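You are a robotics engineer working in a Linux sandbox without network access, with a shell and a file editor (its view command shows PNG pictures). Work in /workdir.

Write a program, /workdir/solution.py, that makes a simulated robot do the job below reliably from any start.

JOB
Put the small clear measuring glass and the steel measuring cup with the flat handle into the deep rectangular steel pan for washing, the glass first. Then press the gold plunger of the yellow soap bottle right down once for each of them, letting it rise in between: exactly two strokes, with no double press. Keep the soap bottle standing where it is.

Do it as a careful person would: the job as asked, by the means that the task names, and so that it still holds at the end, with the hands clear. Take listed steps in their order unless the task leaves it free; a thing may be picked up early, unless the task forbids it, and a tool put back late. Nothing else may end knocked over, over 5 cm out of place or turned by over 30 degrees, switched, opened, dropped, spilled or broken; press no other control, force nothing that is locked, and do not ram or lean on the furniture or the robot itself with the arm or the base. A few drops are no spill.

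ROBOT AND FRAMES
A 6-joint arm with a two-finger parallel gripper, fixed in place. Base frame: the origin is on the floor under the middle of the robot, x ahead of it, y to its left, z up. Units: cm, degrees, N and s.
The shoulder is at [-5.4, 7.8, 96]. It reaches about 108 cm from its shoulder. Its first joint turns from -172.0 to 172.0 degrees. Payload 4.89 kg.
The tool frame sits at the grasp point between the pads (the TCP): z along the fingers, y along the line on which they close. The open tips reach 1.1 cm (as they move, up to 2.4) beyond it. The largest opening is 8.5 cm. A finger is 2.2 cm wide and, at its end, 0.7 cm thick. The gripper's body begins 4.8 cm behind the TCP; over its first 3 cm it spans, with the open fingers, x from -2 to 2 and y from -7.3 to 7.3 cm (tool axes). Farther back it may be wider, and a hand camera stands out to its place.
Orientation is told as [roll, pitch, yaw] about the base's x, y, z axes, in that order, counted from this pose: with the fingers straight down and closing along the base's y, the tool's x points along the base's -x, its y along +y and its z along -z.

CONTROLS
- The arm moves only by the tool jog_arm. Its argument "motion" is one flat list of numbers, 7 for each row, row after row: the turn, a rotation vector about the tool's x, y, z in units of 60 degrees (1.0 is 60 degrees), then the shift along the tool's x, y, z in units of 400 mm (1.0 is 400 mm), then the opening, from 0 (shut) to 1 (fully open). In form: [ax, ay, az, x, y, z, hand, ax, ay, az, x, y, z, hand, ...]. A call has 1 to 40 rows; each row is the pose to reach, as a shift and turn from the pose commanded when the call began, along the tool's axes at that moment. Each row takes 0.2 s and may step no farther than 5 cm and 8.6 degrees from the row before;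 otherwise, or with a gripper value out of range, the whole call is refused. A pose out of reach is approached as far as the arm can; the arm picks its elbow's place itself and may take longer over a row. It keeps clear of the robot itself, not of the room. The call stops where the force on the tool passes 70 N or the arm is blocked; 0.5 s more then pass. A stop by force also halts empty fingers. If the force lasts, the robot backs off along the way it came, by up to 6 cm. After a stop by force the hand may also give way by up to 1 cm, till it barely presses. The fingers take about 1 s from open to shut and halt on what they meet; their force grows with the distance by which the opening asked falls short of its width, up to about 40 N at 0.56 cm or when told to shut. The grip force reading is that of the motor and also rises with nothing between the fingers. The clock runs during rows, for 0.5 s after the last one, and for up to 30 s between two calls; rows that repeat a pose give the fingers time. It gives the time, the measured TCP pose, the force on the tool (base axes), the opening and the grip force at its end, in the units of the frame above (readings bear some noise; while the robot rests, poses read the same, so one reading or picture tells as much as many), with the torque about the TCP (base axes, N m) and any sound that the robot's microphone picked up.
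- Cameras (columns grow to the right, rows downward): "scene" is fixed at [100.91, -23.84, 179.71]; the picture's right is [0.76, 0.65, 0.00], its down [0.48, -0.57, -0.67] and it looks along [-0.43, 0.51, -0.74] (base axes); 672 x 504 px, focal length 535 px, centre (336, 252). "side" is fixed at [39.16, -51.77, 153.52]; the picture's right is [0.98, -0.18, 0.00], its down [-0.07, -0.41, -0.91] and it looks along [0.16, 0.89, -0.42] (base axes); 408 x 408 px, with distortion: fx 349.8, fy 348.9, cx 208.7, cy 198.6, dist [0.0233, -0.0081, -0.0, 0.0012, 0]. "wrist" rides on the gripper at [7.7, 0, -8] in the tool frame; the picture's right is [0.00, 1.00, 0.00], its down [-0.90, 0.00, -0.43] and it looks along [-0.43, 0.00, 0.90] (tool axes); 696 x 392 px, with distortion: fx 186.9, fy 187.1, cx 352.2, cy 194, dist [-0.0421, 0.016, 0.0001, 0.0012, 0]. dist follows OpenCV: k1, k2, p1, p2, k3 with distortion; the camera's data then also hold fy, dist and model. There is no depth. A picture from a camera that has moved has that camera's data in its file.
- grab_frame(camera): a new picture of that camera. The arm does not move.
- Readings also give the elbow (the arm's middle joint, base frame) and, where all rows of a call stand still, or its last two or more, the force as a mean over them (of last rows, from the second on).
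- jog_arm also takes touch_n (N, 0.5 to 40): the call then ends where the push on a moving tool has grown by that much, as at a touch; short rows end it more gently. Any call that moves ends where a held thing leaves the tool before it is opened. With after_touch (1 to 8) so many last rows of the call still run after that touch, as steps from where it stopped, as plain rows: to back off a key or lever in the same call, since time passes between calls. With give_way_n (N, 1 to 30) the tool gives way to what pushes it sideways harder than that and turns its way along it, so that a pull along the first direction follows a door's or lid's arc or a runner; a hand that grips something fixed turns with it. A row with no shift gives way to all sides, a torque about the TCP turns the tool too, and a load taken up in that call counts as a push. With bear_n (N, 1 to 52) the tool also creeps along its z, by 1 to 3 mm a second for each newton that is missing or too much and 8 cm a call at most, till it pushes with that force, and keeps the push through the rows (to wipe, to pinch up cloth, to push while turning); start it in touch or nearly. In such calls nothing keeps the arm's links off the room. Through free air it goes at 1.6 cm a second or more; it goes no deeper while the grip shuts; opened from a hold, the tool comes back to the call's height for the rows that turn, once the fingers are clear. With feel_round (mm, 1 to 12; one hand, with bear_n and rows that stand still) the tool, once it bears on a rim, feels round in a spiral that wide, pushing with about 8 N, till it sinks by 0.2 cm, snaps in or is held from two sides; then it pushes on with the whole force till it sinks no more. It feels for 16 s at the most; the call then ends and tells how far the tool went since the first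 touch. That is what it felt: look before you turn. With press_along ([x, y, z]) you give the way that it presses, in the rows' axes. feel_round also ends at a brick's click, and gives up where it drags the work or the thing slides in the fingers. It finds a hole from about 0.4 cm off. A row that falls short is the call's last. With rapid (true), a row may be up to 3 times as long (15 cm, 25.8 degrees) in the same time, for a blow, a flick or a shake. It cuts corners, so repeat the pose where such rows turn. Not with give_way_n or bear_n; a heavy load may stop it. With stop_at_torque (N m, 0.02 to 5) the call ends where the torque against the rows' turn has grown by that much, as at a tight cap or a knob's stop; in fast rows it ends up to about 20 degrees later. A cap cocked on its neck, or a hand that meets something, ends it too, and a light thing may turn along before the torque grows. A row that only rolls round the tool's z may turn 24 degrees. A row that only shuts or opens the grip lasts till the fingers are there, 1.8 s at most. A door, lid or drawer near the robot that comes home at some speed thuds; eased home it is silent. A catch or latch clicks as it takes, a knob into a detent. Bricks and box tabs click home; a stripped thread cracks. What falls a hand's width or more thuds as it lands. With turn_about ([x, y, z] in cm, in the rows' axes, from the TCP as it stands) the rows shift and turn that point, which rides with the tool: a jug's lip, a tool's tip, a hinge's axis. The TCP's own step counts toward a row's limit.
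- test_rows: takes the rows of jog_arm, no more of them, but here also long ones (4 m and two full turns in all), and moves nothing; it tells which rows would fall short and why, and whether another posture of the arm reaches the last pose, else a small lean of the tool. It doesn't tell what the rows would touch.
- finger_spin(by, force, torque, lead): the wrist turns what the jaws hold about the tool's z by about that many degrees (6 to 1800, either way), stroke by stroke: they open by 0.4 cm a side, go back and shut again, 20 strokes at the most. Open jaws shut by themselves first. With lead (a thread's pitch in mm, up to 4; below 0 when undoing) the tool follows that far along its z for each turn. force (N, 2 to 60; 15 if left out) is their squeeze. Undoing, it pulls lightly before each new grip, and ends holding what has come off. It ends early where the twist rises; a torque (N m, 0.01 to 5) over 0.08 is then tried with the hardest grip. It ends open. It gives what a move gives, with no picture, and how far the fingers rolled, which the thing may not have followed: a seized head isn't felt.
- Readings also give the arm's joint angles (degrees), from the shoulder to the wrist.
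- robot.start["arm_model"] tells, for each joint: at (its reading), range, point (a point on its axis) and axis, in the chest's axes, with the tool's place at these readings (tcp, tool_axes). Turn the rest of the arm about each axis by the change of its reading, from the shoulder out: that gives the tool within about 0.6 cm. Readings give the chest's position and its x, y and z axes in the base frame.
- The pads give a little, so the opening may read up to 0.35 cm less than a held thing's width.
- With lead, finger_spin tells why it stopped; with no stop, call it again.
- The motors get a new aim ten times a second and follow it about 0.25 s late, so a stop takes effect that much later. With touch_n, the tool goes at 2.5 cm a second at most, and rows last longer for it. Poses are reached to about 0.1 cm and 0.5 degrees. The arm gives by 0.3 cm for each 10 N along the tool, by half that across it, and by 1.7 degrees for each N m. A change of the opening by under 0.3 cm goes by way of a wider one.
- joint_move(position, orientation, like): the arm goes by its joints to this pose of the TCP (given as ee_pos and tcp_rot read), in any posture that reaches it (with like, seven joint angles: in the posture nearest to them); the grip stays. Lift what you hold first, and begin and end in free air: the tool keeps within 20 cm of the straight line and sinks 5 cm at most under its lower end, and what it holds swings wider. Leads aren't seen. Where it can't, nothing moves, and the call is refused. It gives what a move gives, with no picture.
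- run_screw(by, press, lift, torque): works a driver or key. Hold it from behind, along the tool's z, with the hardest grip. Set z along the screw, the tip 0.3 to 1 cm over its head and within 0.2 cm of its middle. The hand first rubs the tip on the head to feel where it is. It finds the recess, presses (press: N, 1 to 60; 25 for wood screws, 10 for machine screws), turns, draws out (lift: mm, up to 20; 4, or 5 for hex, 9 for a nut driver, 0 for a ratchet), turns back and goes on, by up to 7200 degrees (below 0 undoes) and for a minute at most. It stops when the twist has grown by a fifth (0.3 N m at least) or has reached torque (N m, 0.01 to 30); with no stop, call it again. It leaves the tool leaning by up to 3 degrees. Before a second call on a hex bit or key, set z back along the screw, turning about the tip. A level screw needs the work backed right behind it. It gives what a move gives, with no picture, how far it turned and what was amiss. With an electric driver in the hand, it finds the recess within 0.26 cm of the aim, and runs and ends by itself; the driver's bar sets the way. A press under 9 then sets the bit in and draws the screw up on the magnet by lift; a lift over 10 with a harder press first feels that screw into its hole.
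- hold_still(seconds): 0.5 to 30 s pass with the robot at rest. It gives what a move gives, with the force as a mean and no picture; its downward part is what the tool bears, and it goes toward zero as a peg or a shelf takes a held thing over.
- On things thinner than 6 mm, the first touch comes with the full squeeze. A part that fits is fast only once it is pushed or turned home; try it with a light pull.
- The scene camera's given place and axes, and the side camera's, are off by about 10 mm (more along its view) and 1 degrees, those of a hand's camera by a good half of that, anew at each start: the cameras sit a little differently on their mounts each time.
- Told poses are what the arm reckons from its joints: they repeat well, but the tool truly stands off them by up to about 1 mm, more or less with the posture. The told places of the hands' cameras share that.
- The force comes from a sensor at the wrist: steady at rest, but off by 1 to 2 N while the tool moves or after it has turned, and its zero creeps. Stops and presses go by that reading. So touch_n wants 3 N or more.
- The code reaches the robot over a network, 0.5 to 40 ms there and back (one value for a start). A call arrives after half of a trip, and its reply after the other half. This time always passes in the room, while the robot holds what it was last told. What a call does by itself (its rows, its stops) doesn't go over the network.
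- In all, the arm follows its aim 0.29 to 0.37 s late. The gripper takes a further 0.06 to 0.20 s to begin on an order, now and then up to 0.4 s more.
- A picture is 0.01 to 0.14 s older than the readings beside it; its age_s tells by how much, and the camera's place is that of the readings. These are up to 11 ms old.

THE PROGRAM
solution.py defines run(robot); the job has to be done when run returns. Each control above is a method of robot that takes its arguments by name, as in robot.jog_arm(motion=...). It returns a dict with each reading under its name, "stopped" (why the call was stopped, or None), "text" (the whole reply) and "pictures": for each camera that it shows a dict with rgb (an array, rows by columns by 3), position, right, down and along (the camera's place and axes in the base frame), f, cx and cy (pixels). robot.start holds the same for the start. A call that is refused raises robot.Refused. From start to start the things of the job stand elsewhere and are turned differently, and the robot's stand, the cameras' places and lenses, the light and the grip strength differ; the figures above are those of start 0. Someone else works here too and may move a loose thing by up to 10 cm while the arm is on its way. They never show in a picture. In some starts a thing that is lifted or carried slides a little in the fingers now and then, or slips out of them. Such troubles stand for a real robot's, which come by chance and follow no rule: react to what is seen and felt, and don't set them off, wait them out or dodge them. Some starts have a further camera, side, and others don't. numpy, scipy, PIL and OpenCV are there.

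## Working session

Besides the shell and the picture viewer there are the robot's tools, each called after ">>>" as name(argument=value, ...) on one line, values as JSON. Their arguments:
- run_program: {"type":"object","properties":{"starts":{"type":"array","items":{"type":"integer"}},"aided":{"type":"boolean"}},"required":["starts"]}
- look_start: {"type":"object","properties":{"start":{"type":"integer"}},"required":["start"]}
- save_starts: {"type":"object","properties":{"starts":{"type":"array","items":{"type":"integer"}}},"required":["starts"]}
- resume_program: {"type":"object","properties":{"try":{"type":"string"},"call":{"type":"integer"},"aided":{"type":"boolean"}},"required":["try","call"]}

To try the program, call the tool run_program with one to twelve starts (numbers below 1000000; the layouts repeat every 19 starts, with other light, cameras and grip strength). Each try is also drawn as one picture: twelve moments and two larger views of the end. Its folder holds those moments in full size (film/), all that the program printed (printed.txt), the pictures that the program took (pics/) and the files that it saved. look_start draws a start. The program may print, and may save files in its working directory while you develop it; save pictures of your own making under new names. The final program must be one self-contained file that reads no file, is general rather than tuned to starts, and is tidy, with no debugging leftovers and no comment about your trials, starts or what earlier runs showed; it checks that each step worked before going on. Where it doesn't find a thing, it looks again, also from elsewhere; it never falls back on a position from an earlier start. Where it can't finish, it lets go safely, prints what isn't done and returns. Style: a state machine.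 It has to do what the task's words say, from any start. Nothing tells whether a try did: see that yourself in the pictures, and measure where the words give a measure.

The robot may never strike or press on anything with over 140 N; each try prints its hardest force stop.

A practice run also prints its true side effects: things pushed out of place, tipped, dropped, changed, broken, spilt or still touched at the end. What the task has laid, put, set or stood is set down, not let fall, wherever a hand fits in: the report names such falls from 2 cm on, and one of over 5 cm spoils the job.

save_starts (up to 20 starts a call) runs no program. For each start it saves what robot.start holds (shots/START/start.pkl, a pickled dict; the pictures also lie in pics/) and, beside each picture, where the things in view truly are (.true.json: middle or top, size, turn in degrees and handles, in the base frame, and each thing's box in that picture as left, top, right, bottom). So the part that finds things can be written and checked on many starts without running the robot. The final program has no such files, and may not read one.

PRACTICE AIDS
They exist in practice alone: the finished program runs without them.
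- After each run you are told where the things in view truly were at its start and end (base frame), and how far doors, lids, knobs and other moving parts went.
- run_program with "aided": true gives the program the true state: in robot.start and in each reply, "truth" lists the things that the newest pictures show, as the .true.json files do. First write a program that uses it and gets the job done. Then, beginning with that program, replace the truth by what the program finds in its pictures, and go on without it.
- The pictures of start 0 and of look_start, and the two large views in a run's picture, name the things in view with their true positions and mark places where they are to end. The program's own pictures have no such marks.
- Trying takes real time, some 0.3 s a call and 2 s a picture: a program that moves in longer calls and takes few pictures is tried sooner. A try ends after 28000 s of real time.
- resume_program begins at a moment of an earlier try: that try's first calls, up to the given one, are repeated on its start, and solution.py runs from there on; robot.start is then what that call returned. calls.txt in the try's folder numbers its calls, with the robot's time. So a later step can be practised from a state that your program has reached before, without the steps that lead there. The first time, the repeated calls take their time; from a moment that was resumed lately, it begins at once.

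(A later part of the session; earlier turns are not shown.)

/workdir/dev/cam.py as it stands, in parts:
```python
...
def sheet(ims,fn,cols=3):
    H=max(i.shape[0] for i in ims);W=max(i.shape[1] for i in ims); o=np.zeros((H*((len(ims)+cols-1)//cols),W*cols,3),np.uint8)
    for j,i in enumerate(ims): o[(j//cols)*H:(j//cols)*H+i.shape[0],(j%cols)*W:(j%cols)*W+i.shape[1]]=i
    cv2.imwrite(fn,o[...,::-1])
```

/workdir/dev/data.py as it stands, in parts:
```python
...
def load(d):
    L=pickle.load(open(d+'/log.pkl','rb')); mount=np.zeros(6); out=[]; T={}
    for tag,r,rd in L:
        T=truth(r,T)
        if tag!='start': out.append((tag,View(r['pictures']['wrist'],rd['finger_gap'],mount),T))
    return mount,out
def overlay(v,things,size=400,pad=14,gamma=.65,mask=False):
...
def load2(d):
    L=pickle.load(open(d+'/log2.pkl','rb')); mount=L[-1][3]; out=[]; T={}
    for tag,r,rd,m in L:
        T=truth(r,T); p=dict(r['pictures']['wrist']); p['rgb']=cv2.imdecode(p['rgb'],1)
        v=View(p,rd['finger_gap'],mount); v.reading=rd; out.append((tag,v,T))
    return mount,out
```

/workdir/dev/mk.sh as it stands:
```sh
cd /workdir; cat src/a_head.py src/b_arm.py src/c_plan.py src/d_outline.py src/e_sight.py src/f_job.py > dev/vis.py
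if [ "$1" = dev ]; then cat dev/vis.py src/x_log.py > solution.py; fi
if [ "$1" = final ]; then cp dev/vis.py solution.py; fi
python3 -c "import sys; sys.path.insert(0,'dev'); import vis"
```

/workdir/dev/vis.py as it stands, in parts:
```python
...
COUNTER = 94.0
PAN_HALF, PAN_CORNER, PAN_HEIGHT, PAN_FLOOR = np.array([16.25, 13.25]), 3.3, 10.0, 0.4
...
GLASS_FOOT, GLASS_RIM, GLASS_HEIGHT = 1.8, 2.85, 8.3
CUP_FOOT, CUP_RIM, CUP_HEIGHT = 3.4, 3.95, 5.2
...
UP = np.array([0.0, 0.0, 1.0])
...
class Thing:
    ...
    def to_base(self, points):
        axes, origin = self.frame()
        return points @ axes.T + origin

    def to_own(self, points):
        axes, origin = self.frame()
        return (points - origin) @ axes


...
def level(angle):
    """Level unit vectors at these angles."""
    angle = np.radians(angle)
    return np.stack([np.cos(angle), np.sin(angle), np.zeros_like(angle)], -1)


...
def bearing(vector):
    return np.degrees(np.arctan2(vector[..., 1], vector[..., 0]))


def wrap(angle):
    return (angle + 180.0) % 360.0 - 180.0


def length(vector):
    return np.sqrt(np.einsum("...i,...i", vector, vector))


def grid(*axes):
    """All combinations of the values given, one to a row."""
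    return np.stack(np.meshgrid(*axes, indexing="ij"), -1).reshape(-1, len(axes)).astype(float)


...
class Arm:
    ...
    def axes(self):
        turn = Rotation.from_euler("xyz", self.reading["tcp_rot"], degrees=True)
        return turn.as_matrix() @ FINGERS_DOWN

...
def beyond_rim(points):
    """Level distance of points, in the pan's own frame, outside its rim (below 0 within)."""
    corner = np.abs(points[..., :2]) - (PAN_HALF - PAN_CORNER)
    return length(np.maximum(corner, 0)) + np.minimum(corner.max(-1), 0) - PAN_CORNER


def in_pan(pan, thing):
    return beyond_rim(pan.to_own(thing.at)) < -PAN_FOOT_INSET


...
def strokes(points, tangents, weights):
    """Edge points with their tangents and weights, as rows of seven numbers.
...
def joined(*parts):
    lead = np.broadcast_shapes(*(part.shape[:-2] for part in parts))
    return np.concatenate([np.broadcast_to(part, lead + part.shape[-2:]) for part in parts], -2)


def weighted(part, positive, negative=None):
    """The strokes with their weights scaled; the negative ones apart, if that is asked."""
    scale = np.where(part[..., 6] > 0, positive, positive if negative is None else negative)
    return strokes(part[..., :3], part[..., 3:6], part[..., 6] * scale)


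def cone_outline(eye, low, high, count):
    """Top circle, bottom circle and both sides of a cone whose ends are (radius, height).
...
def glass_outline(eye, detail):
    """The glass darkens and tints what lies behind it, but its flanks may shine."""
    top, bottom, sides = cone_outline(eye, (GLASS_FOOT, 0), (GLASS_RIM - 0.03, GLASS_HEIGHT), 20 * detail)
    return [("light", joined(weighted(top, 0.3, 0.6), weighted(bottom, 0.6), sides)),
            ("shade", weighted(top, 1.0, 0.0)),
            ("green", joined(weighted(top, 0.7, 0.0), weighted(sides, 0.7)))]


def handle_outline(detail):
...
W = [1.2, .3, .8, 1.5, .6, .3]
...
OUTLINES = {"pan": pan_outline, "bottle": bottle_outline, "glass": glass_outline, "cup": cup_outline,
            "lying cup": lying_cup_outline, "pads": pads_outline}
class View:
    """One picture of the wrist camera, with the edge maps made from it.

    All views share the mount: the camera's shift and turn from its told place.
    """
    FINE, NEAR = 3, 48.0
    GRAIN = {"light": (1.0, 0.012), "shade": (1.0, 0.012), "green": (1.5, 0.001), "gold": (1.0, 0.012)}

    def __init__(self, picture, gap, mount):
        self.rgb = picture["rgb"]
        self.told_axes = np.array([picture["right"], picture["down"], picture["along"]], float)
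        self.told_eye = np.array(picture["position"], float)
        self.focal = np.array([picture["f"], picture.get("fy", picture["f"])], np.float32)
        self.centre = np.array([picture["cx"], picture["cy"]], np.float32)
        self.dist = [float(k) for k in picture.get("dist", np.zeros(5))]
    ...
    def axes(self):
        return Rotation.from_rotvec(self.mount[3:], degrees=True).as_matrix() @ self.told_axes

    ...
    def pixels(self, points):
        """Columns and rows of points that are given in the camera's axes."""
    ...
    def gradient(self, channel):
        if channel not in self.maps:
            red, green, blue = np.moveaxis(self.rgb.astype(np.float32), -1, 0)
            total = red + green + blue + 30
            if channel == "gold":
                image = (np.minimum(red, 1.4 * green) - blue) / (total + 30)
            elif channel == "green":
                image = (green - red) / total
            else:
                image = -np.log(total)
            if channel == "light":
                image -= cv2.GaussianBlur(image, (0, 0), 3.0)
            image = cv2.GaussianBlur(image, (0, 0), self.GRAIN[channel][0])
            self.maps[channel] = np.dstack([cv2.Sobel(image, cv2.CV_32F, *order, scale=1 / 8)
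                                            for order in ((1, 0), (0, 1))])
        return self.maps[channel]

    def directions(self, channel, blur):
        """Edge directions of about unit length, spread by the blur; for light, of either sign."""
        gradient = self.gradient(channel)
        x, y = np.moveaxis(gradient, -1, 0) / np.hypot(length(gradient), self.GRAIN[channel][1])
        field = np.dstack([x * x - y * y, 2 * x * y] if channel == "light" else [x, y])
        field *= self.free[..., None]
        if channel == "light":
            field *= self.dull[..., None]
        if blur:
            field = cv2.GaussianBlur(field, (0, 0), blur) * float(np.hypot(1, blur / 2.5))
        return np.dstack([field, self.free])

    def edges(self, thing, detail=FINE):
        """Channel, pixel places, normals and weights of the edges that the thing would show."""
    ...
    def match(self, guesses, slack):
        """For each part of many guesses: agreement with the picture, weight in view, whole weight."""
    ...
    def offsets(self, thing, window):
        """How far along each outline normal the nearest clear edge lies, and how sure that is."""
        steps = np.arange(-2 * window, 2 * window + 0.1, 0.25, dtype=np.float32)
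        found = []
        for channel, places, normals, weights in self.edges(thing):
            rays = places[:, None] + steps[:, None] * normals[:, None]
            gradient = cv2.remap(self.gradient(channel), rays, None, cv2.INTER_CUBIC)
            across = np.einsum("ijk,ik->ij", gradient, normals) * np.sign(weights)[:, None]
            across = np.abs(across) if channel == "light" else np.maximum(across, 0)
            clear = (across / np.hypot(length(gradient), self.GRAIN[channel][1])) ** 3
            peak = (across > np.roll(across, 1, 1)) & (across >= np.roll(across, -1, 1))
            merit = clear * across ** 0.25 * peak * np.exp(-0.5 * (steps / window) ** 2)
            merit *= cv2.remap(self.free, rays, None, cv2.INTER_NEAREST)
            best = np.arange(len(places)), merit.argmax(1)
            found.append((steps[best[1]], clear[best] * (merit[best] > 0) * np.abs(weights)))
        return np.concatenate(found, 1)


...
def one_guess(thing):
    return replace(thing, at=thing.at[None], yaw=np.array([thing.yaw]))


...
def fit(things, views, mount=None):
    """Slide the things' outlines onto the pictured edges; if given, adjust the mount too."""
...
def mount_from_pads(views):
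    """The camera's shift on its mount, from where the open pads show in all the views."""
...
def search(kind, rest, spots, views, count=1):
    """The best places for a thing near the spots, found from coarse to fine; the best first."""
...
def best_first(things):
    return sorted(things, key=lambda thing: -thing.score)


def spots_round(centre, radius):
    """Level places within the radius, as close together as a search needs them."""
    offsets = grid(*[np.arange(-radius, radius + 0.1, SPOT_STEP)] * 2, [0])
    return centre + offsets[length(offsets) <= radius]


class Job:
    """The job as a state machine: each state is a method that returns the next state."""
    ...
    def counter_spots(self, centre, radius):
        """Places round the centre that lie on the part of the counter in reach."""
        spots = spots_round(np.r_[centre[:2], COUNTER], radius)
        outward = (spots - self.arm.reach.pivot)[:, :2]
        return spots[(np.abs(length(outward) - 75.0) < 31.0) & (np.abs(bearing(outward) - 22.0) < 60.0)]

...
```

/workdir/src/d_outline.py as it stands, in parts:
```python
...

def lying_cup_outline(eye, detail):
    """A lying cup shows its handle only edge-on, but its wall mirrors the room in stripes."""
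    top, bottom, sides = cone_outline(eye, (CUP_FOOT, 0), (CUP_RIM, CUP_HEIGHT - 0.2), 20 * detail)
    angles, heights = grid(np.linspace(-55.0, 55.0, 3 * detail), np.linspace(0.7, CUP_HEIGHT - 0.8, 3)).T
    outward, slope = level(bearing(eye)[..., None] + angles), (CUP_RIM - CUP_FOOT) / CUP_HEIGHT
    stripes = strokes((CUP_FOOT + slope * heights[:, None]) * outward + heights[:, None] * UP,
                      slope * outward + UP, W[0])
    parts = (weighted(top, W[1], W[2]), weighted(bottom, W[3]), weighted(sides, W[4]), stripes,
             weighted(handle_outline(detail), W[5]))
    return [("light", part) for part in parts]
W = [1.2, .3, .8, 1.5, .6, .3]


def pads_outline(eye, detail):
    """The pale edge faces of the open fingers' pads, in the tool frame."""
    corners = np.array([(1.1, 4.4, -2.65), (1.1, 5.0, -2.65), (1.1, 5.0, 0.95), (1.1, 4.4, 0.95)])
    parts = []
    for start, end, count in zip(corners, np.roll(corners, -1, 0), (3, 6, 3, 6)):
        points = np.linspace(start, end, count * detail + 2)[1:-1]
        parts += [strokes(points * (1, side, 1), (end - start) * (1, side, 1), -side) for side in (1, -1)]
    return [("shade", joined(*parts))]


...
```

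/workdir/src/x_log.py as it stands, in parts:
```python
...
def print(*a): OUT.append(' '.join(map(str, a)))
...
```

View /workdir/pics/a.png

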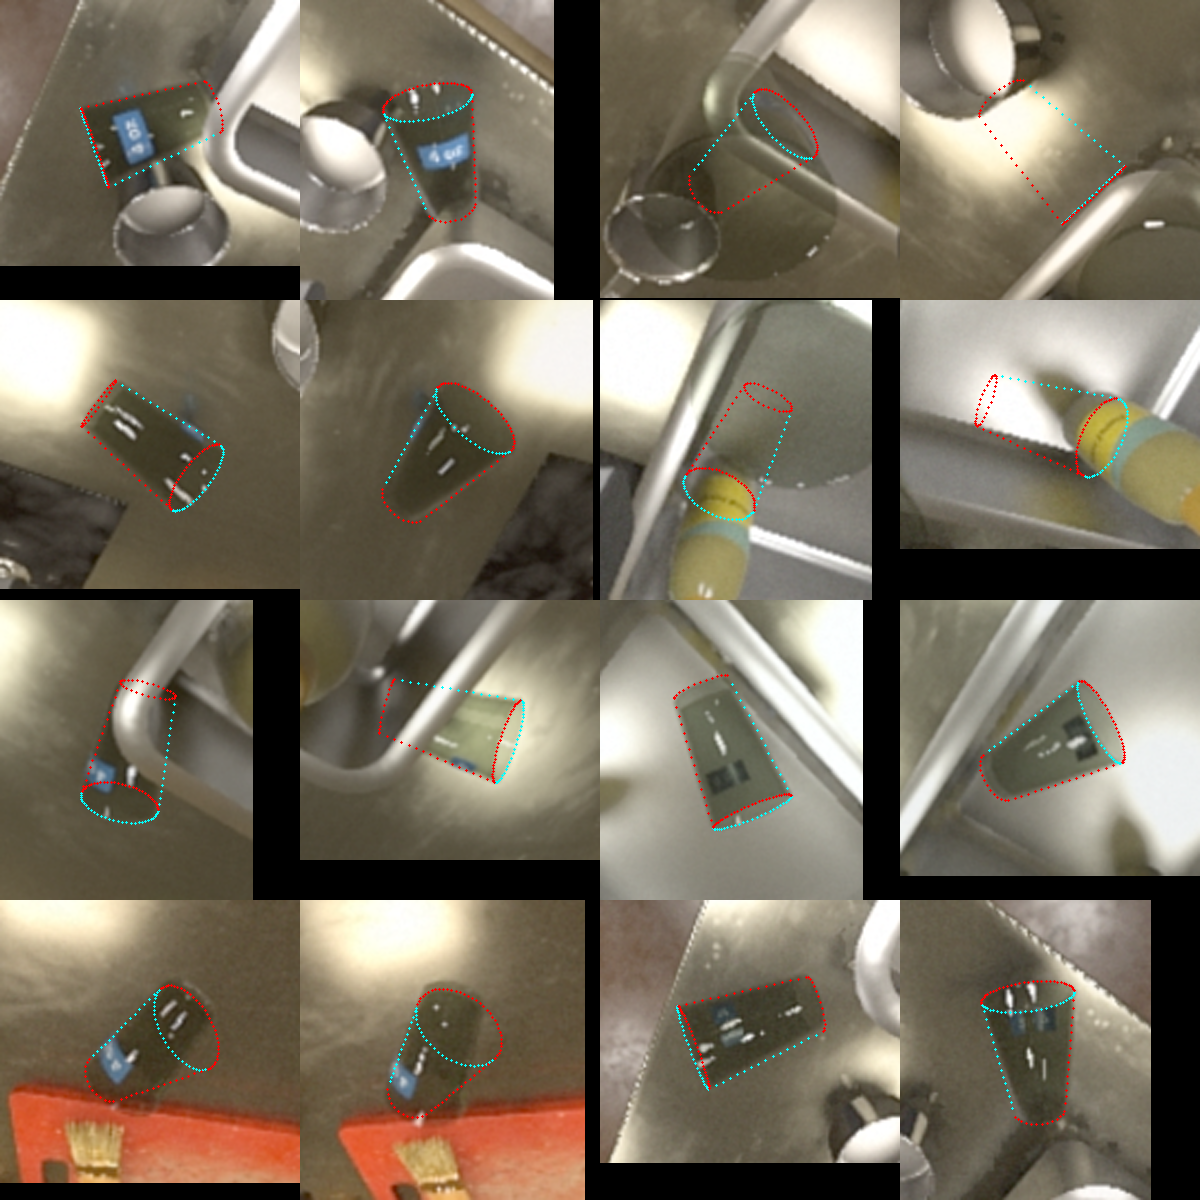

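```bash
cd /workdir && cat > dev/t12.py <<'E'
from data import *
import vis
np.set_printoptions(suppress=True,precision=2,linewidth=200)
def A(eye,detail): return vis.glass_outline(eye,detail)
def mk(ws,wl,wg,wb=1.0):
    def B(eye, detail):
        top, bottom, sides = cone_outline(eye, (GLASS_FOOT, 0), (GLASS_RIM - 0.03, GLASS_HEIGHT), 20 * detail)
        l,r=np.split(sides,2,-2)
        P=[("shade", weighted(l,ws)),("shade", weighted(r,ws)),("shade", joined(weighted(top, 0.8, 0.0),weighted(bottom,wb,0))),
           ("green", joined(weighted(top, wg, 0.0), weighted(sides, wg)))]
        if wl: P.append(("light", weighted(joined(weighted(top, 0.3, 0.6), weighted(bottom, 0.6), sides),wl)))
        return P
    return B
S=[]
for d in sorted(glob.glob('runs/013_*')):
    m,V=load2(d); L=pickle.load(open(d+'/log2.pkl','rb')); pan=V[8][2]['pan']
    for kind in('glass','cup'):
        idx=[i for i,(t,v,T) in enumerate(V) if t=='col'+kind]
        if not idx: continue
        tt={t['name'][10:]:t for i in idx for t in L[i][1]['truth'] if t['name'].startswith('measuring')}
        c=np.array(tt[kind]['centre']); g=np.array(tt['glass']['centre']) if 'glass' in tt else None
        for sel in (idx[:2],idx[2:4],idx[4:],idx[:4]): S.append(([V[i][1] for i in sel],c,g,pan,kind=='glass' and c[2]<100))
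m,V=load2('runs/010_start1')
for sel,c in (((21,22),(24,90)),((23,24),(25,89)),((21,22,23,24),(25,89)),((25,26),(40,90)),((27,28),(47,85)),((25,26,27,28),(47,85))): S.append(([V[i][1] for i in sel],np.array(c),None,V[8][2]['pan'],False))
for name,f in (('old',A),('s1',mk(1,0,.7)),('s1 l.5',mk(1,.5,.7)),('s1 l.5 g1',mk(1,.5,1.1))):
    vis.OUTLINES['glass']=f; R={(2,0):[],(2,1):[],(4,0):[],(4,1):[]}
    for vs,c,g,pan,pos in S:
        spots=spots_round(np.r_[c[:2],COUNTER],14); rim=beyond_rim(pan.to_own(spots)); spots[:,2]+=PAN_FLOOR*(rim<0); spots=spots[(rim>0)|(rim<-3.4)]
        res=search('glass','lying',spots,vs,2); e=[length((t.at-g)[:2]) if g is not None else 99 for t in res]
        if pos: R[len(vs),1].append(max([t.score for t,x in zip(res,e) if x<1.3]+[0]))
        R[len(vs),0].append(max([t.score for t,x in zip(res,e) if x>6]+[0]))
    print(name)
    for n in(2,4): print('  ',n,'true',np.sort(R[n,1])[:9],'false',np.sort(R[n,0])[::-1][:7],flush=True)
E
time python3 dev/t12.py
```

```text
old
   2 true [0.   0.23 0.33 0.33 0.34 0.34 0.4  0.4  0.42] false [0.39 0.32 0.32 0.31 0.3  0.29 0.28]
   4 true [0.21 0.28 0.39 0.49 0.52 0.75] false [0.3  0.3  0.24 0.23 0.22 0.21 0.2 ]
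s1
   2 true [0.   0.   0.   0.   0.25 0.26 0.29 0.33 0.42] false [0.45 0.43 0.37 0.34 0.32 0.31 0.29]
   4 true [0.   0.23 0.45 0.48 0.53 0.8 ] false [0.4  0.34 0.26 0.23 0.22 0.21 0.15]
s1 l.5
   2 true [0.   0.15 0.22 0.29 0.31 0.32 0.36 0.36 0.37] false [0.38 0.28 0.26 0.26 0.24 0.22 0.22]
   4 true [0.2  0.3  0.43 0.48 0.53 0.78] false [0.3  0.26 0.17 0.17 0.16 0.16 0.14]
s1 l.5 g1
   2 true [0.   0.23 0.26 0.29 0.3  0.33 0.36 0.37 0.37] false [0.39 0.29 0.28 0.28 0.26 0.23 0.22]
   4 true [0.22 0.31 0.44 0.47 0.5  0.77] false [0.32 0.26 0.2  0.18 0.16 0.16 0.16]
real	5m24.607s
user	5m23.322s
sys	0m4.512s
```

```bash
cd /workdir && python3 - <<'E'
p='src/e_sight.py'; s=open(p).read()
s=s.replace('''"green": (1.5, 0.001), "gold": (1.0, 0.012)}''','''"gleam": (1.0, 0.03),
             "green": (1.5, 0.001), "gold": (1.0, 0.012)}
    EITHER_SIGN = ("light", "gleam")''')
s=s.replace('''if channel == "light" else [x, y])''','''if channel in self.EITHER_SIGN else [x, y])''')
s=s.replace('''        if channel == "light":
            field *= self.dull''','''        if channel in self.EITHER_SIGN:
            field *= self.dull''')
s=s.replace('''                if channel == "light":
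                    x, y, weights''','''                if channel in self.EITHER_SIGN:
                    x, y, weights''')
s=s.replace('''np.abs(across) if channel == "light" else''','''np.abs(across) if channel in self.EITHER_SIGN else''')
open(p,'w').write(s)
E
sh dev/mk.sh
cat > dev/t13.py <<'E'
from data import *
import vis
np.set_printoptions(suppress=True,precision=2,linewidth=200)
def mk(W,ch,ch2='light'):
  def f(eye, detail):
    top, bottom, sides = cone_outline(eye, (CUP_FOOT, 0), (CUP_RIM, CUP_HEIGHT - 0.2), 20 * detail)
    angles, heights = grid(np.linspace(-50.0, 50.0, 4 * detail), np.linspace(0.8, CUP_HEIGHT - 0.9, 3)).T
    outward, slope = level(bearing(eye)[..., None] + angles), (CUP_RIM - CUP_FOOT) / CUP_HEIGHT
    stripes = strokes((CUP_FOOT + slope * heights[:, None]) * outward + heights[:, None] * UP, slope * outward + UP, W[0])
    return [(ch,stripes)]+[(ch2, part) for part in (weighted(top, W[1], W[2]), weighted(bottom, W[3]), weighted(sides, W[4]))]+[('light',weighted(handle_outline(detail), W[5]))]
  return f
def cal(d):
    m,V=load(d); op=[v for t,v,T in V[:8]]; m[:]=mount_from_pads(op[:4]); T=V[5][2]; fit([T['pan'],T['bottle']],op,m); return V
S=[]
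def add(V,prs,c):
    for p in prs: S.append(([V[i][1] for i in p],np.array(c),True))
add(load2('runs/010_start4')[1],[(26,27),(28,29)],(80.7,30.5))
add(cal('runs/005_start21'),[(26,27)],(61.3,25.2))
add(cal('runs/005_start25'),[(35,36)],(72.7,25.3))
for d in sorted(glob.glob('runs/013_*')):
    m,V=load2(d); idx=[i for i,(t,v,T) in enumerate(V) if t=='colglass']
    for sel in (idx[:2],idx[2:4]): S.append(([V[i][1] for i in sel],V[sel[1]][2]['glass'].at[:2],False))
for name,f in (('light',mk([1,.3,.8,1.5,.6,.3],'light')),('gleam',mk([1,.3,.8,1.5,.6,.3],'gleam')),('gleam2',mk([2,.3,.8,1.5,.6,.2],'gleam')),('all gleam',mk([2,.3,.8,1.5,.6,.2],'gleam','gleam'))):
    vis.OUTLINES['lying cup']=f; P=[];N=[]
    for vs,c,pos in S:
        spots=spots_round(np.r_[c,COUNTER],14)
        res=[t for r in (('lying left','lying right') if pos else ('lying left',)) for t in search('cup',r,spots,vs,2)]; e=[length(t.at[:2]-c) if pos else 99 for t in res]
        if pos:
            P.append(max([t.score for t,x in zip(res,e) if x<1.]+[0])); b=best_first(res)[0]; a,s,w=sum(v.match(one_guess(b),0) for v in vs)[...,0]; print('     parts',a/(s+1e-6),b.rest)
        N.append(max([t.score for t,x in zip(res,e) if x>4]+[0]))
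    print(name,'true',np.array(P),'false',np.sort(N)[::-1][:8],flush=True)
E
time python3 dev/t13.py
```

```text
     parts [ 0.63  0.4   0.29  0.72 -0.11] lying right
     parts [0.66 0.44 0.3  0.43 0.3 ] lying right
     parts [0.58 0.52 0.44 0.81 0.72] lying left
     parts [0.47 0.24 0.59 0.73 0.47] lying left
light true [0.34 0.39 0.53 0.41] false [0.25 0.25 0.23 0.22 0.22 0.21 0.21 0.2 ]
     parts [ 0.5   0.4   0.28  0.71 -0.11] lying right
     parts [0.64 0.37 0.42 0.54 0.07] lying left
     parts [0.6  0.52 0.44 0.81 0.72] lying left
     parts [0.5  0.15 0.76 0.79 0.67] lying left
gleam true [0.33 0.39 0.54 0.43] false [0.25 0.21 0.21 0.21 0.2  0.19 0.19 0.19]
     parts [ 0.51  0.39  0.27  0.69 -0.11] lying right
     parts [0.64 0.37 0.43 0.54 0.06] lying left
     parts [0.61 0.42 0.55 0.87 0.36] lying left
     parts [0.5  0.15 0.75 0.8  0.67] lying left
gleam2 true [0.36 0.43 0.53 0.43] false [0.27 0.24 0.22 0.21 0.21 0.2  0.2  0.2 ]
     parts [ 0.52  0.47  0.21  0.7  -0.11] lying right
     parts [0.62 0.41 0.19 0.61 0.18] lying left
     parts [0.61 0.44 0.55 0.65 0.72] lying left
     parts [0.5  0.15 0.72 0.68 0.67] lying left
all gleam true [0.34 0.38 0.54 0.43] false [0.25 0.24 0.24 0.24 0.21 0.21 0.21 0.21]
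real	1m24.547s
user	1m24.529s
sys	0m0.308s
```

```bash
cd /workdir && for s in 38 45 46 47 48; do sed -n '/^aim/,$p' runs/012_start$s/out.txt | grep -v '^withdraw\|^report\|^Done\|^aim' | cut -c1-90 | tr '\n' ';' | sed 's/  */ /g'; echo; done; sed -n 1,32p runs/013_start3/out.txt | cut -c1-140; grep -h 'search 2' runs/012_*/out.txt | awk '{print $3, $(NF-3), $(NF-1)}' | sort | awk '{a[$1]=a[$1]" "$2} END{for(k in a) print k, a[k]}'
```

```text
 search 2 bottle upright [69.99 47.45] y0 s0.88 err 0.10 |;press 160.4 [ 69.7 47.5 118. 160.1 -8.2] gap 0.0 pic 23; support 1 bottle 0.74; rest 115.01 [-0.1, 0.0, 0.4]; rest 112.74 [1.3, 0.3, 14.9]; rest 112.73 [-0.2, 0.8, 20.0]; rest 112.72 [1.4, 0.3, 24.4]; rest 118.07 [0.1, 0.0, -0.6];press 175.9 [ 69.7 47.6 118.1 160. -7.9] gap 0.0 pic 24; support 1 bottle 0.75; rest 115.05 [0.0, 0.2, 0.0]; rest 112.75 [0.2, -0.6, 15.1]; rest 112.74 [1.3, 0.0, 20.3]; rest 117.99 [0.2, 0.0, -0.5];
 search 2 bottle upright [80.16 44.56] y0 s0.86 err 0.22 |;press 161.1 [ 79.6 44.3 118.1 210.1 -15.7] gap 0.0 pic 23; support 1 bottle 0.95; rest 115.08 [0.7, -2.1, 3.4]; rest 112.91 [0.6, -0.2, 14.4]; rest 112.9 [1.4, -0.8, 18.9]; rest 112.89 [0.1, -0.2, 23.7]; rest 118.06 [-0.1, -0.1, 0.0];press 176.1 [ 79.6 44.2 118.1 210.2 -16.1] gap 0.0 pic 24; support 1 bottle 0.95; rest 115.17 [-0.2, -0.2, 0.0]; rest 112.91 [0.4, -0.2, 15.4]; rest 112.9 [0.2, 0.1, 19.8]; rest 112.89 [0.6, 0.1, 24.0]; rest 118.09 [0.0, 0.2, 0.1];
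 search 2 bottle upright [60.06 45.21] y-0 s0.82 err 0.17 |;press 151.6 [ 60. 45.2 117.9 270.1 0.1] gap 0.0 pic 23; support 1 bottle 0.82; rest 114.94 [0.3, -0.1, 0.8]; rest 112.64 [-0.2, 0.1, 13.7]; rest 112.62 [0.0, -0.1, 20.2]; rest 112.62 [0.4, 0.0, 26.0]; rest 117.9 [0.1, -0.3, -0.8];press 167.1 [ 60.1 45.3 117.9 270.1 -0.1] gap 0.0 pic 24; support 1 bottle 0.82; rest 114.95 [0.1, -0.1, -0.3]; rest 112.64 [-0.1, 0.5, 14.6]; rest 112.63 [-0.5, 0.3, 20.4]; rest 117.93 [-0.3, 0.2, -0.2];
 search 2 bottle upright [72.05 52.55] y0 s0.84 err 0.07 |;press 182.6 [ 71.4 52.5 118.2 179.8 -16.2] gap 0.0 pic 26; support 1 bottle 0.89; rest 115.12 [4.7, 0.7, -3.7]; rest 112.82 [1.0, -0.3, 14.2]; rest 112.81 [2.0, 0.2, 18.8]; rest 118.13 [1.0, 0.9, 0.0];press 196.4 [ 71.4 52.6 118.1 180.2 -15.9] gap 0.0 pic 27; support 1 bottle 0.89; rest 115.14 [0.9, 0.3, 0.9]; rest 112.82 [0.7, -0.2, 12.8]; rest 112.81 [0.1, 0.8, 18.2]; rest 112.81 [-0.1, -0.1, 23.3]; rest 118.11 [0.2, 0.0, -0.8];
 search 2 bottle upright [80.48 37.24] y0 s0.84 err 0.23 |;press 152.3 [ 79.9 37.5 118.1 160.2 -16.1] gap 0.0 pic 23; support 1 bottle 0.82; rest 115.08 [-0.2, -1.5, -0.5]; rest 112.99 [1.5, 0.0, 16.2]; rest 112.96 [2.5, 0.4, 21.7]; rest 118.13 [0.0, -0.1, -0.6];press 166.0 [ 79.9 37.5 118.1 160.2 -15.8] gap 0.0 pic 24; support 1 bottle 0.8; rest 115.15 [0.4, 0.1, -0.9]; rest 112.96 [1.7, 0.1, 17.2]; rest 112.96 [1.4, 0.4, 20.4]; rest 118.08 [-0.7, -0.4, 0.7];
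survey 0.0 [ 38.   -8.  133.  179.9  -0.1] gap 8.51 pic 0
   search 4 bottle upright [65.43 43.4 ] y2 s0.83 err 0.31 |
   search 4 pan upright [53.78 46.63] y135 s0.65 err 0.20 |
   scored 7 pan upright [53.94 46.84] y135 s0.76 err 0.05
   scored 7 bottle upright [65.6  43.63] y3 s0.82 err 0.12
   search 4 glass upright [99.36  8.14] y-0 s0.35 err 0.17 | glass upright [99.52  8.16] y0 s0.34 err 0.32 | glass upright [31.14 89.75] y0 
   search 4 cup upright [74.56 27.25] y356 s0.54 err 0.16 | cup upright [75.19 28.15] y341 s0.35 err 0.98 | cup upright [45.03 76.44] y152 s
find 32.2 [ 53.8  46.6 123.  110.   -0.1] gap 8.51 pic 7
   support 2 pan None
   search 2 glass upright [99.19  8.12] y0 s0.38 err 0.08 |
approach 49.6 [ 94.1   3.7 113.5 220.2 -23.8] gap 8.51 pic 9
   support 2 cup 0.72
      truth glass [99.2  8.2 94. ] -> [98.4 14.7 94. ] d 6.5 yaw -111.0 tilt 0
   support 1 glass 0.02
   search 1 glass upright [104.5   19.22] y-0 s0.27 err 7.59 |
   support 1 glass 0.02
Setback in approach: the glass is not where it was
recover 52.3 [ 97.4   7.1 106.4 209.8 -23.9] gap 8.51 pic 10
find 56.5 [ 94.9   5.7 112.8 209.9 -23.9] gap 8.51 pic 10
   support 2 pan None
   search 2 glass upright [98.41 14.63] y-0 s0.32 err 0.07 |
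   search 1 glass upright [98.38 14.63] y-0 s0.42 err 0.07 |
   support 2 pan None
   search 2 glass upright [98.47 14.65] y0 s0.32 err 0.09 |
approach 67.5 [ 93.1  10.2 113.4 220.  -24.1] gap 8.51 pic 14
   support 2 cup 0.67
   support 1 glass 0.37
   support 1 glass 0.37
   scored 3 glass upright [98.45 14.69] y0 s0.33 err 0.06
grip 71.2 [ 96.4  14.6 106.4 180.1 -24.3] gap 8.51 pic 15
   support 1 glass 0.53
      truth glass [98.4 14.7 94. ] -> [73.8 49.2 91.9] d 42.4 yaw -14.0 tilt 83
glass  s0.34 s0.43 s0.48 s0.49 s0.51 s0.53 s0.53 s0.54 s0.59 s0.63 s0.71 s0.75 s0.76 s0.77 s0.80 s0.81
cup  s0.19 s0.19 s0.20 s0.21 s0.21 s0.22 s0.22 s0.23 s0.23 s0.24 s0.46 s0.49 s0.49 s0.54 s0.54 s0.54 s0.55 s0.56 s0.56 s0.57 s0.59 s0.59 s0.64 s0.65 s0.66 s0.68 s0.69 s0.69 s0.71 s0.72 s0.74 s0.74
bottle  s0.82 s0.84 s0.84 s0.86 s0.86 s0.86 s0.88 s0.89
```

```bash
cd /workdir && grep -n 'search 2 glass upright.* s0.[34]' runs/0{08,09,10,12,13}_*/out.txt | grep -v 'err [0-9]*[1-9]\.\|err [1-9]' | cut -c1-110; cat > dev/t14.py <<'E'
from data import *
np.set_printoptions(suppress=True,precision=2,linewidth=200)
ims=[]
for a in sys.argv[1:]:
    d,i=a.split(':'); m,V=load2('runs/'+d)
    for j in map(int,i.split(',')):
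        t,v,T=V[j]; g=fit([T['glass']],[v])[0]; ag,s,w=v.match(one_guess(g),0)[...,0]; print(d,j,t,ag/(s+1e-6),s/w,round(g.score,2))
        im=overlay(v,[g],300,25); v2=copy(v); 
        E=np.vstack([e[1] for e in v.edges(g,3)]); H,W=v.rgb.shape[:2]; box=np.clip(np.r_[E.min(0)-25,E.max(0)+25].astype(int),0,[W,H,W,H]); c=v.rgb[box[1]:box[3],box[0]:box[2]]; k=300/max(c.shape[:2])
        ims.append(cv2.resize((255*(c/255.)**.55).astype(np.uint8),None,fx=k,fy=k,interpolation=cv2.INTER_CUBIC))
sheet(ims,'pics/a.png',4)
E
python3 dev/t14.py 013_start3:7,8,10,11,12,13 012_start46:7,8
```

```text
runs/008_start12/out.txt:9:   search 2 glass upright [94.08 22.83] y0 s0.46 err 0.13 |
runs/008_start12/out.txt:17:   search 2 glass upright [100.24  20.56] y-0 s0.44 err 0.15 |
runs/008_start12/out.txt:30:   search 2 glass upright [100.18  20.51] y-0 s0.49 err 0.19 |
runs/012_start46/out.txt:10:   search 2 glass upright [96.29 11.84] y-0 s0.34 err 0.12 |
runs/012_start57/out.txt:10:   search 2 glass upright [81.46  3.93] y-0 s0.48 err 0.04 |
runs/012_start76/out.txt:10:   search 2 glass upright [81.56  3.89] y-0 s0.43 err 0.06 |
runs/012_start95/out.txt:10:   search 2 glass upright [81.42  3.95] y0 s0.49 err 0.09 |
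runs/013_start12/out.txt:10:   search 2 glass upright [94.08 22.81] y0 s0.39 err 0.15 |
runs/013_start16/out.txt:10:   search 2 glass upright [80.79  5.97] y0 s0.47 err 0.17 |
runs/013_start3/out.txt:10:   search 2 glass upright [99.19  8.12] y0 s0.38 err 0.08 |
runs/013_start3/out.txt:21:   search 2 glass upright [98.41 14.63] y-0 s0.32 err 0.07 |
runs/013_start3/out.txt:24:   search 2 glass upright [98.47 14.65] y0 s0.32 err 0.09 |
runs/013_start5/out.txt:10:   search 2 glass upright [96.57 23.54] y-0 s0.41 err 0.13 |
runs/013_start8/out.txt:10:   search 2 glass upright [96.3  11.91] y0 s0.33 err 0.10 |
013_start3 7 find [0.43 0.8  0.5 ] [1. 1. 1.] 0.47
013_start3 8 find [ 0.52 -0.33  0.57] [1. 1. 1.] 0.14
013_start3 10 find [0.42 0.33 0.07] [1. 1. 1.] 0.21
013_start3 11 find [0.44 0.46 0.4 ] [1. 1. 1.] 0.42
013_start3 12 find [0.4  0.34 0.49] [1. 1. 1.] 0.38
013_start3 13 find [0.48 0.1  0.27] [1. 1. 1.] 0.24
012_start46 7 find [0.5  0.46 0.57] [1. 1. 1.] 0.49
012_start46 8 find [0.39 0.06 0.27] [1. 1. 1.] 0.21
```

View /workdir/pics/a.png

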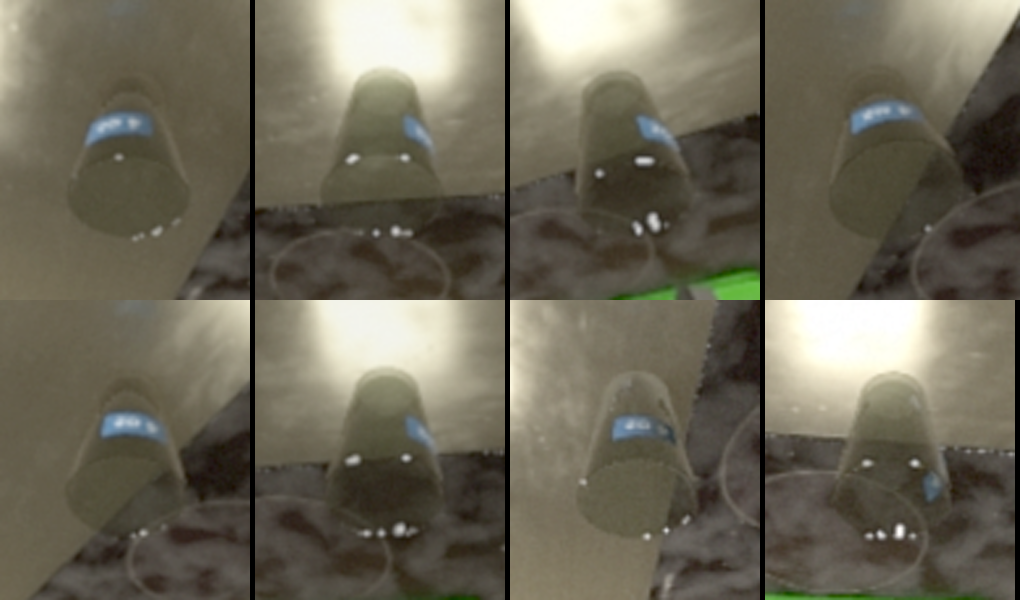

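```bash
cd /workdir && cat > dev/t15.py <<'E'
from data import *
np.set_printoptions(suppress=True,precision=2,linewidth=200)
ims=[]
for d in sorted(glob.glob('runs/01[23]_*'))+sorted(glob.glob('runs/008_*')):
    m,V=load2(d); L=pickle.load(open(d+'/log2.pkl','rb')); row=[]
    for j in (7,8):
        t,v,T=V[j]; tt=[t for t in L[j][1]['truth'] if t['name']=='measuring glass']
        if not tt: continue
        a,z=np.meshgrid(tt[0]['yaw']+np.arange(-180,180,2.),np.arange(8.3,0,-.15))
        P=T['glass'].at+(GLASS_FOOT+(GLASS_RIM-GLASS_FOOT)*z/8.3)[...,None]*level(a)+z[...,None]*UP
        px=v.pixels((P-v.eye)@v.axes.T).astype(np.float32); im=cv2.remap(v.rgb,px,None,cv2.INTER_LINEAR)
        im=(255*(im/255.)**.55).astype(np.uint8); k=int((wrap(bearing(v.eye-T['glass'].at)-tt[0]['yaw'])+180)/2); im[:3,max(k-2,0):k+2]=(255,0,0); ims.append(im)
sheet(ims,'pics/a.png',6)
E
python3 dev/t15.py
```

```text
(no output)
```

View /workdir/pics/a.png

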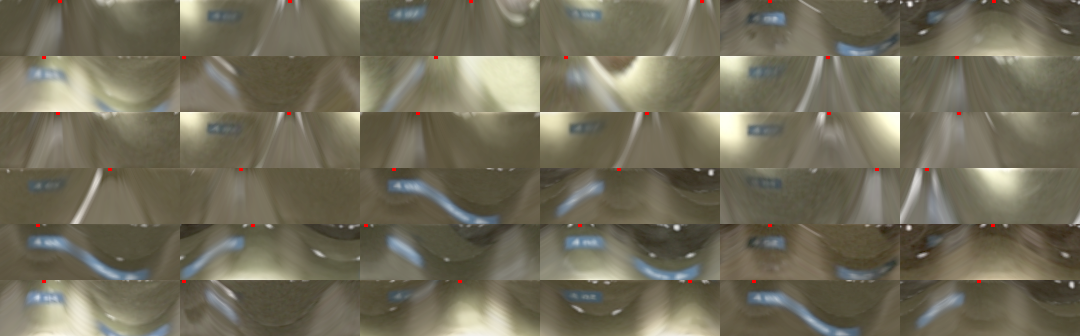

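```bash
cd /workdir && python3 - <<'E'
p='src/e_sight.py'; s=open(p).read()
s=s.replace('''"gleam": (1.0, 0.03),
             "green": (1.5, 0.001), "gold": (1.0, 0.012)}
    EITHER_SIGN = ("light", "gleam")''','''"green": (1.5, 0.001), "gold": (1.0, 0.012)}''')
s=s.replace('channel in self.EITHER_SIGN','channel == "light"')
open(p,'w').write(s)
p='src/d_outline.py'; s=open(p).read()
old=s[s.index('def lying_cup_outline'):s.index('def pads_outline')]
s=s.replace(old,'''def lying_cup_outline(eye, detail):
    """A lying cup shows its handle only edge-on, but its wall mirrors the room in stripes."""
    top, bottom, sides = cone_outline(eye, (CUP_FOOT, 0), (CUP_RIM, CUP_HEIGHT - 0.2), 20 * detail)
    angles, z = grid(np.linspace(-50.0, 50.0, 4 * detail), np.linspace(0.8, CUP_HEIGHT - 0.9, 3)).T
    outward, slope = level(bearing(eye)[..., None] + angles), (CUP_RIM - CUP_FOOT) / CUP_HEIGHT
    stripes = strokes(CUP_FOOT * outward + z[:, None] * (slope * outward + UP), slope * outward + UP, 1.6)
    parts = (stripes, weighted(top, 0.3, 0.8), weighted(bottom, 1.5), weighted(sides, 0.6),
             weighted(handle_outline(detail), 0.25))
    return [("light", part) for part in parts]


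''')
open(p,'w').write(s)
E
sh dev/mk.sh
cat > dev/t16.py <<'E'
from data import *
np.set_printoptions(suppress=True,precision=3,linewidth=220)
def blue(v,P):
    px=v.pixels((P-v.eye)@v.axes.T).astype(np.float32); r,g,b=np.moveaxis(cv2.remap(v.rgb,px,None,cv2.INTER_LINEAR).astype(float),-1,0)
    return (b-r)/(r+g+b+30)*(cv2.remap(v.free,px,None,cv2.INTER_NEAREST)), cv2.remap(v.free,px,None,cv2.INTER_NEAREST)
def label(t,views):
    z=np.array([5.2,5.7,6.2,3.6,7.6])[:,None,None]; P=t.to_base((GLASS_FOOT+(GLASS_RIM-GLASS_FOOT)*z/8.3)*level(np.arange(0,360,10.))+z*UP)
    tot=[]
    for v in views:
        B,f=blue(v,P); c=(B[:3].mean(0)-B[3:].max(0))*f.min(0); tot.append(c)
    c=np.mean(tot,0); c=np.mean([np.roll(c,k) for k in range(-2,3)],0)
    return c.max()
TP=[];FP=[];TS=[];FS=[]
for d in sorted(glob.glob('runs/01[023]_*'))+sorted(glob.glob('runs/00[89]_*')):
    m,V=load2(d); tags=[t for t,_,_ in V]
    sw=[v for t,v,T in V[:4]]; job=Job.__new__(Job); job.arm=type('A',(),{})(); job.arm.reach=type('R',(),{'pivot':np.array([6.,0,96])})
    if d[5:8]!='010':
      sp=job.counter_spots(np.array([6.,0]),106); sp=sp[beyond_rim(V[6][2]['pan'].to_own(sp))>0]
      for t in search('glass','upright',sp,sw,3):
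        e=min(length((t.at-V[k][2]['glass'].at)[:2]) for k in range(5) if 'glass' in V[k][2])
        (TS if e<1 else FS if e>5 else []).append((t.score,label(t,sw)))
    i=7; n=0
    while i<len(V)-1 and n<(14 if d.endswith('010_start1') else 7):
        if tags[i]==tags[i+1] and tags[i] in('find','colglass'):
            vs=[V[i][1],V[i+1][1]]; T=V[i+1][2]; c=np.array(vs[1].reading['ee_pos']); sp=spots_round(np.r_[c[:2],COUNTER],14); rim=beyond_rim(T['pan'].to_own(sp)); sp[:,2]+=PAN_FLOOR*(rim<0); sp=sp[(rim>0)|(rim<-3.4)]
            ly=T['glass'].score>45
            for t in search('glass','lying' if ly else 'upright',sp,vs,2):
                e=length((t.at-T['glass'].at)[:2]); same=length(T['glass'].at-V[i][2]['glass'].at)<.5
                (TP if e<1 and same and not in_pan(T['pan'],t) else FP if e>5 and same else []).append((t.score,label(t,vs)))
            i+=2; n+=1
        else: i+=1
pickle.dump((TP,FP,TS,FS),open('/tmp/lab.pkl','wb'))
for n,X,sg in(('TP',TP,1),('FP',FP,-1),('TS',TS,1),('FS',FS,-1)):
    X=np.array(X); o=np.argsort(sg*X[:,0])[:16]; print(n,len(X),'\n',X[o].T,'\n label pct',np.percentile(X[:,1],[0,10,25,50,75,90,97,100]))
E
time python3 dev/t16.py
```

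```text
TP 57 
 [[0.234 0.319 0.323 0.332 0.335 0.336 0.34  0.346 0.377 0.388 0.394 0.395 0.405 0.406 0.413 0.419]
 [0.224 0.257 0.239 0.334 0.174 0.143 0.153 0.257 0.232 0.197 0.195 0.112 0.193 0.262 0.175 0.145]] 
 label pct [0.007 0.049 0.072 0.146 0.197 0.259 0.302 0.334]
FP 183 
 [[ 0.344  0.334  0.325  0.322  0.32   0.317  0.313  0.311  0.308  0.305  0.301  0.3    0.295  0.289  0.285  0.284]
 [ 0.007  0.001  0.004  0.003 -0.01  -0.001  0.002  0.003 -0.003 -0.014  0.004  0.003  0.005  0.002  0.001  0.004]] 
 label pct [-0.014 -0.003 -0.001  0.001  0.003  0.005  0.012  0.041]
TS 29 
 [[0.297 0.298 0.309 0.34  0.354 0.376 0.401 0.44  0.485 0.487 0.489 0.504 0.517 0.523 0.531 0.538]
 [0.269 0.271 0.112 0.168 0.188 0.198 0.116 0.162 0.068 0.16  0.164 0.057 0.153 0.154 0.063 0.155]] 
 label pct [0.041 0.062 0.07  0.154 0.166 0.19  0.269 0.271]
FS 49 
 [[ 0.233  0.226  0.216  0.213  0.209  0.205  0.202  0.2    0.199  0.198  0.196  0.195  0.194  0.194  0.193  0.192]
 [ 0.008  0.008  0.009  0.002  0.049  0.002  0.019  0.032 -0.001 -0.001  0.001  0.001  0.002  0.001  0.023  0.001]] 
 label pct [-0.004 -0.001  0.     0.001  0.006  0.02   0.033  0.049]
real	2m55.177s
user	2m54.333s
sys	0m1.573s
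```

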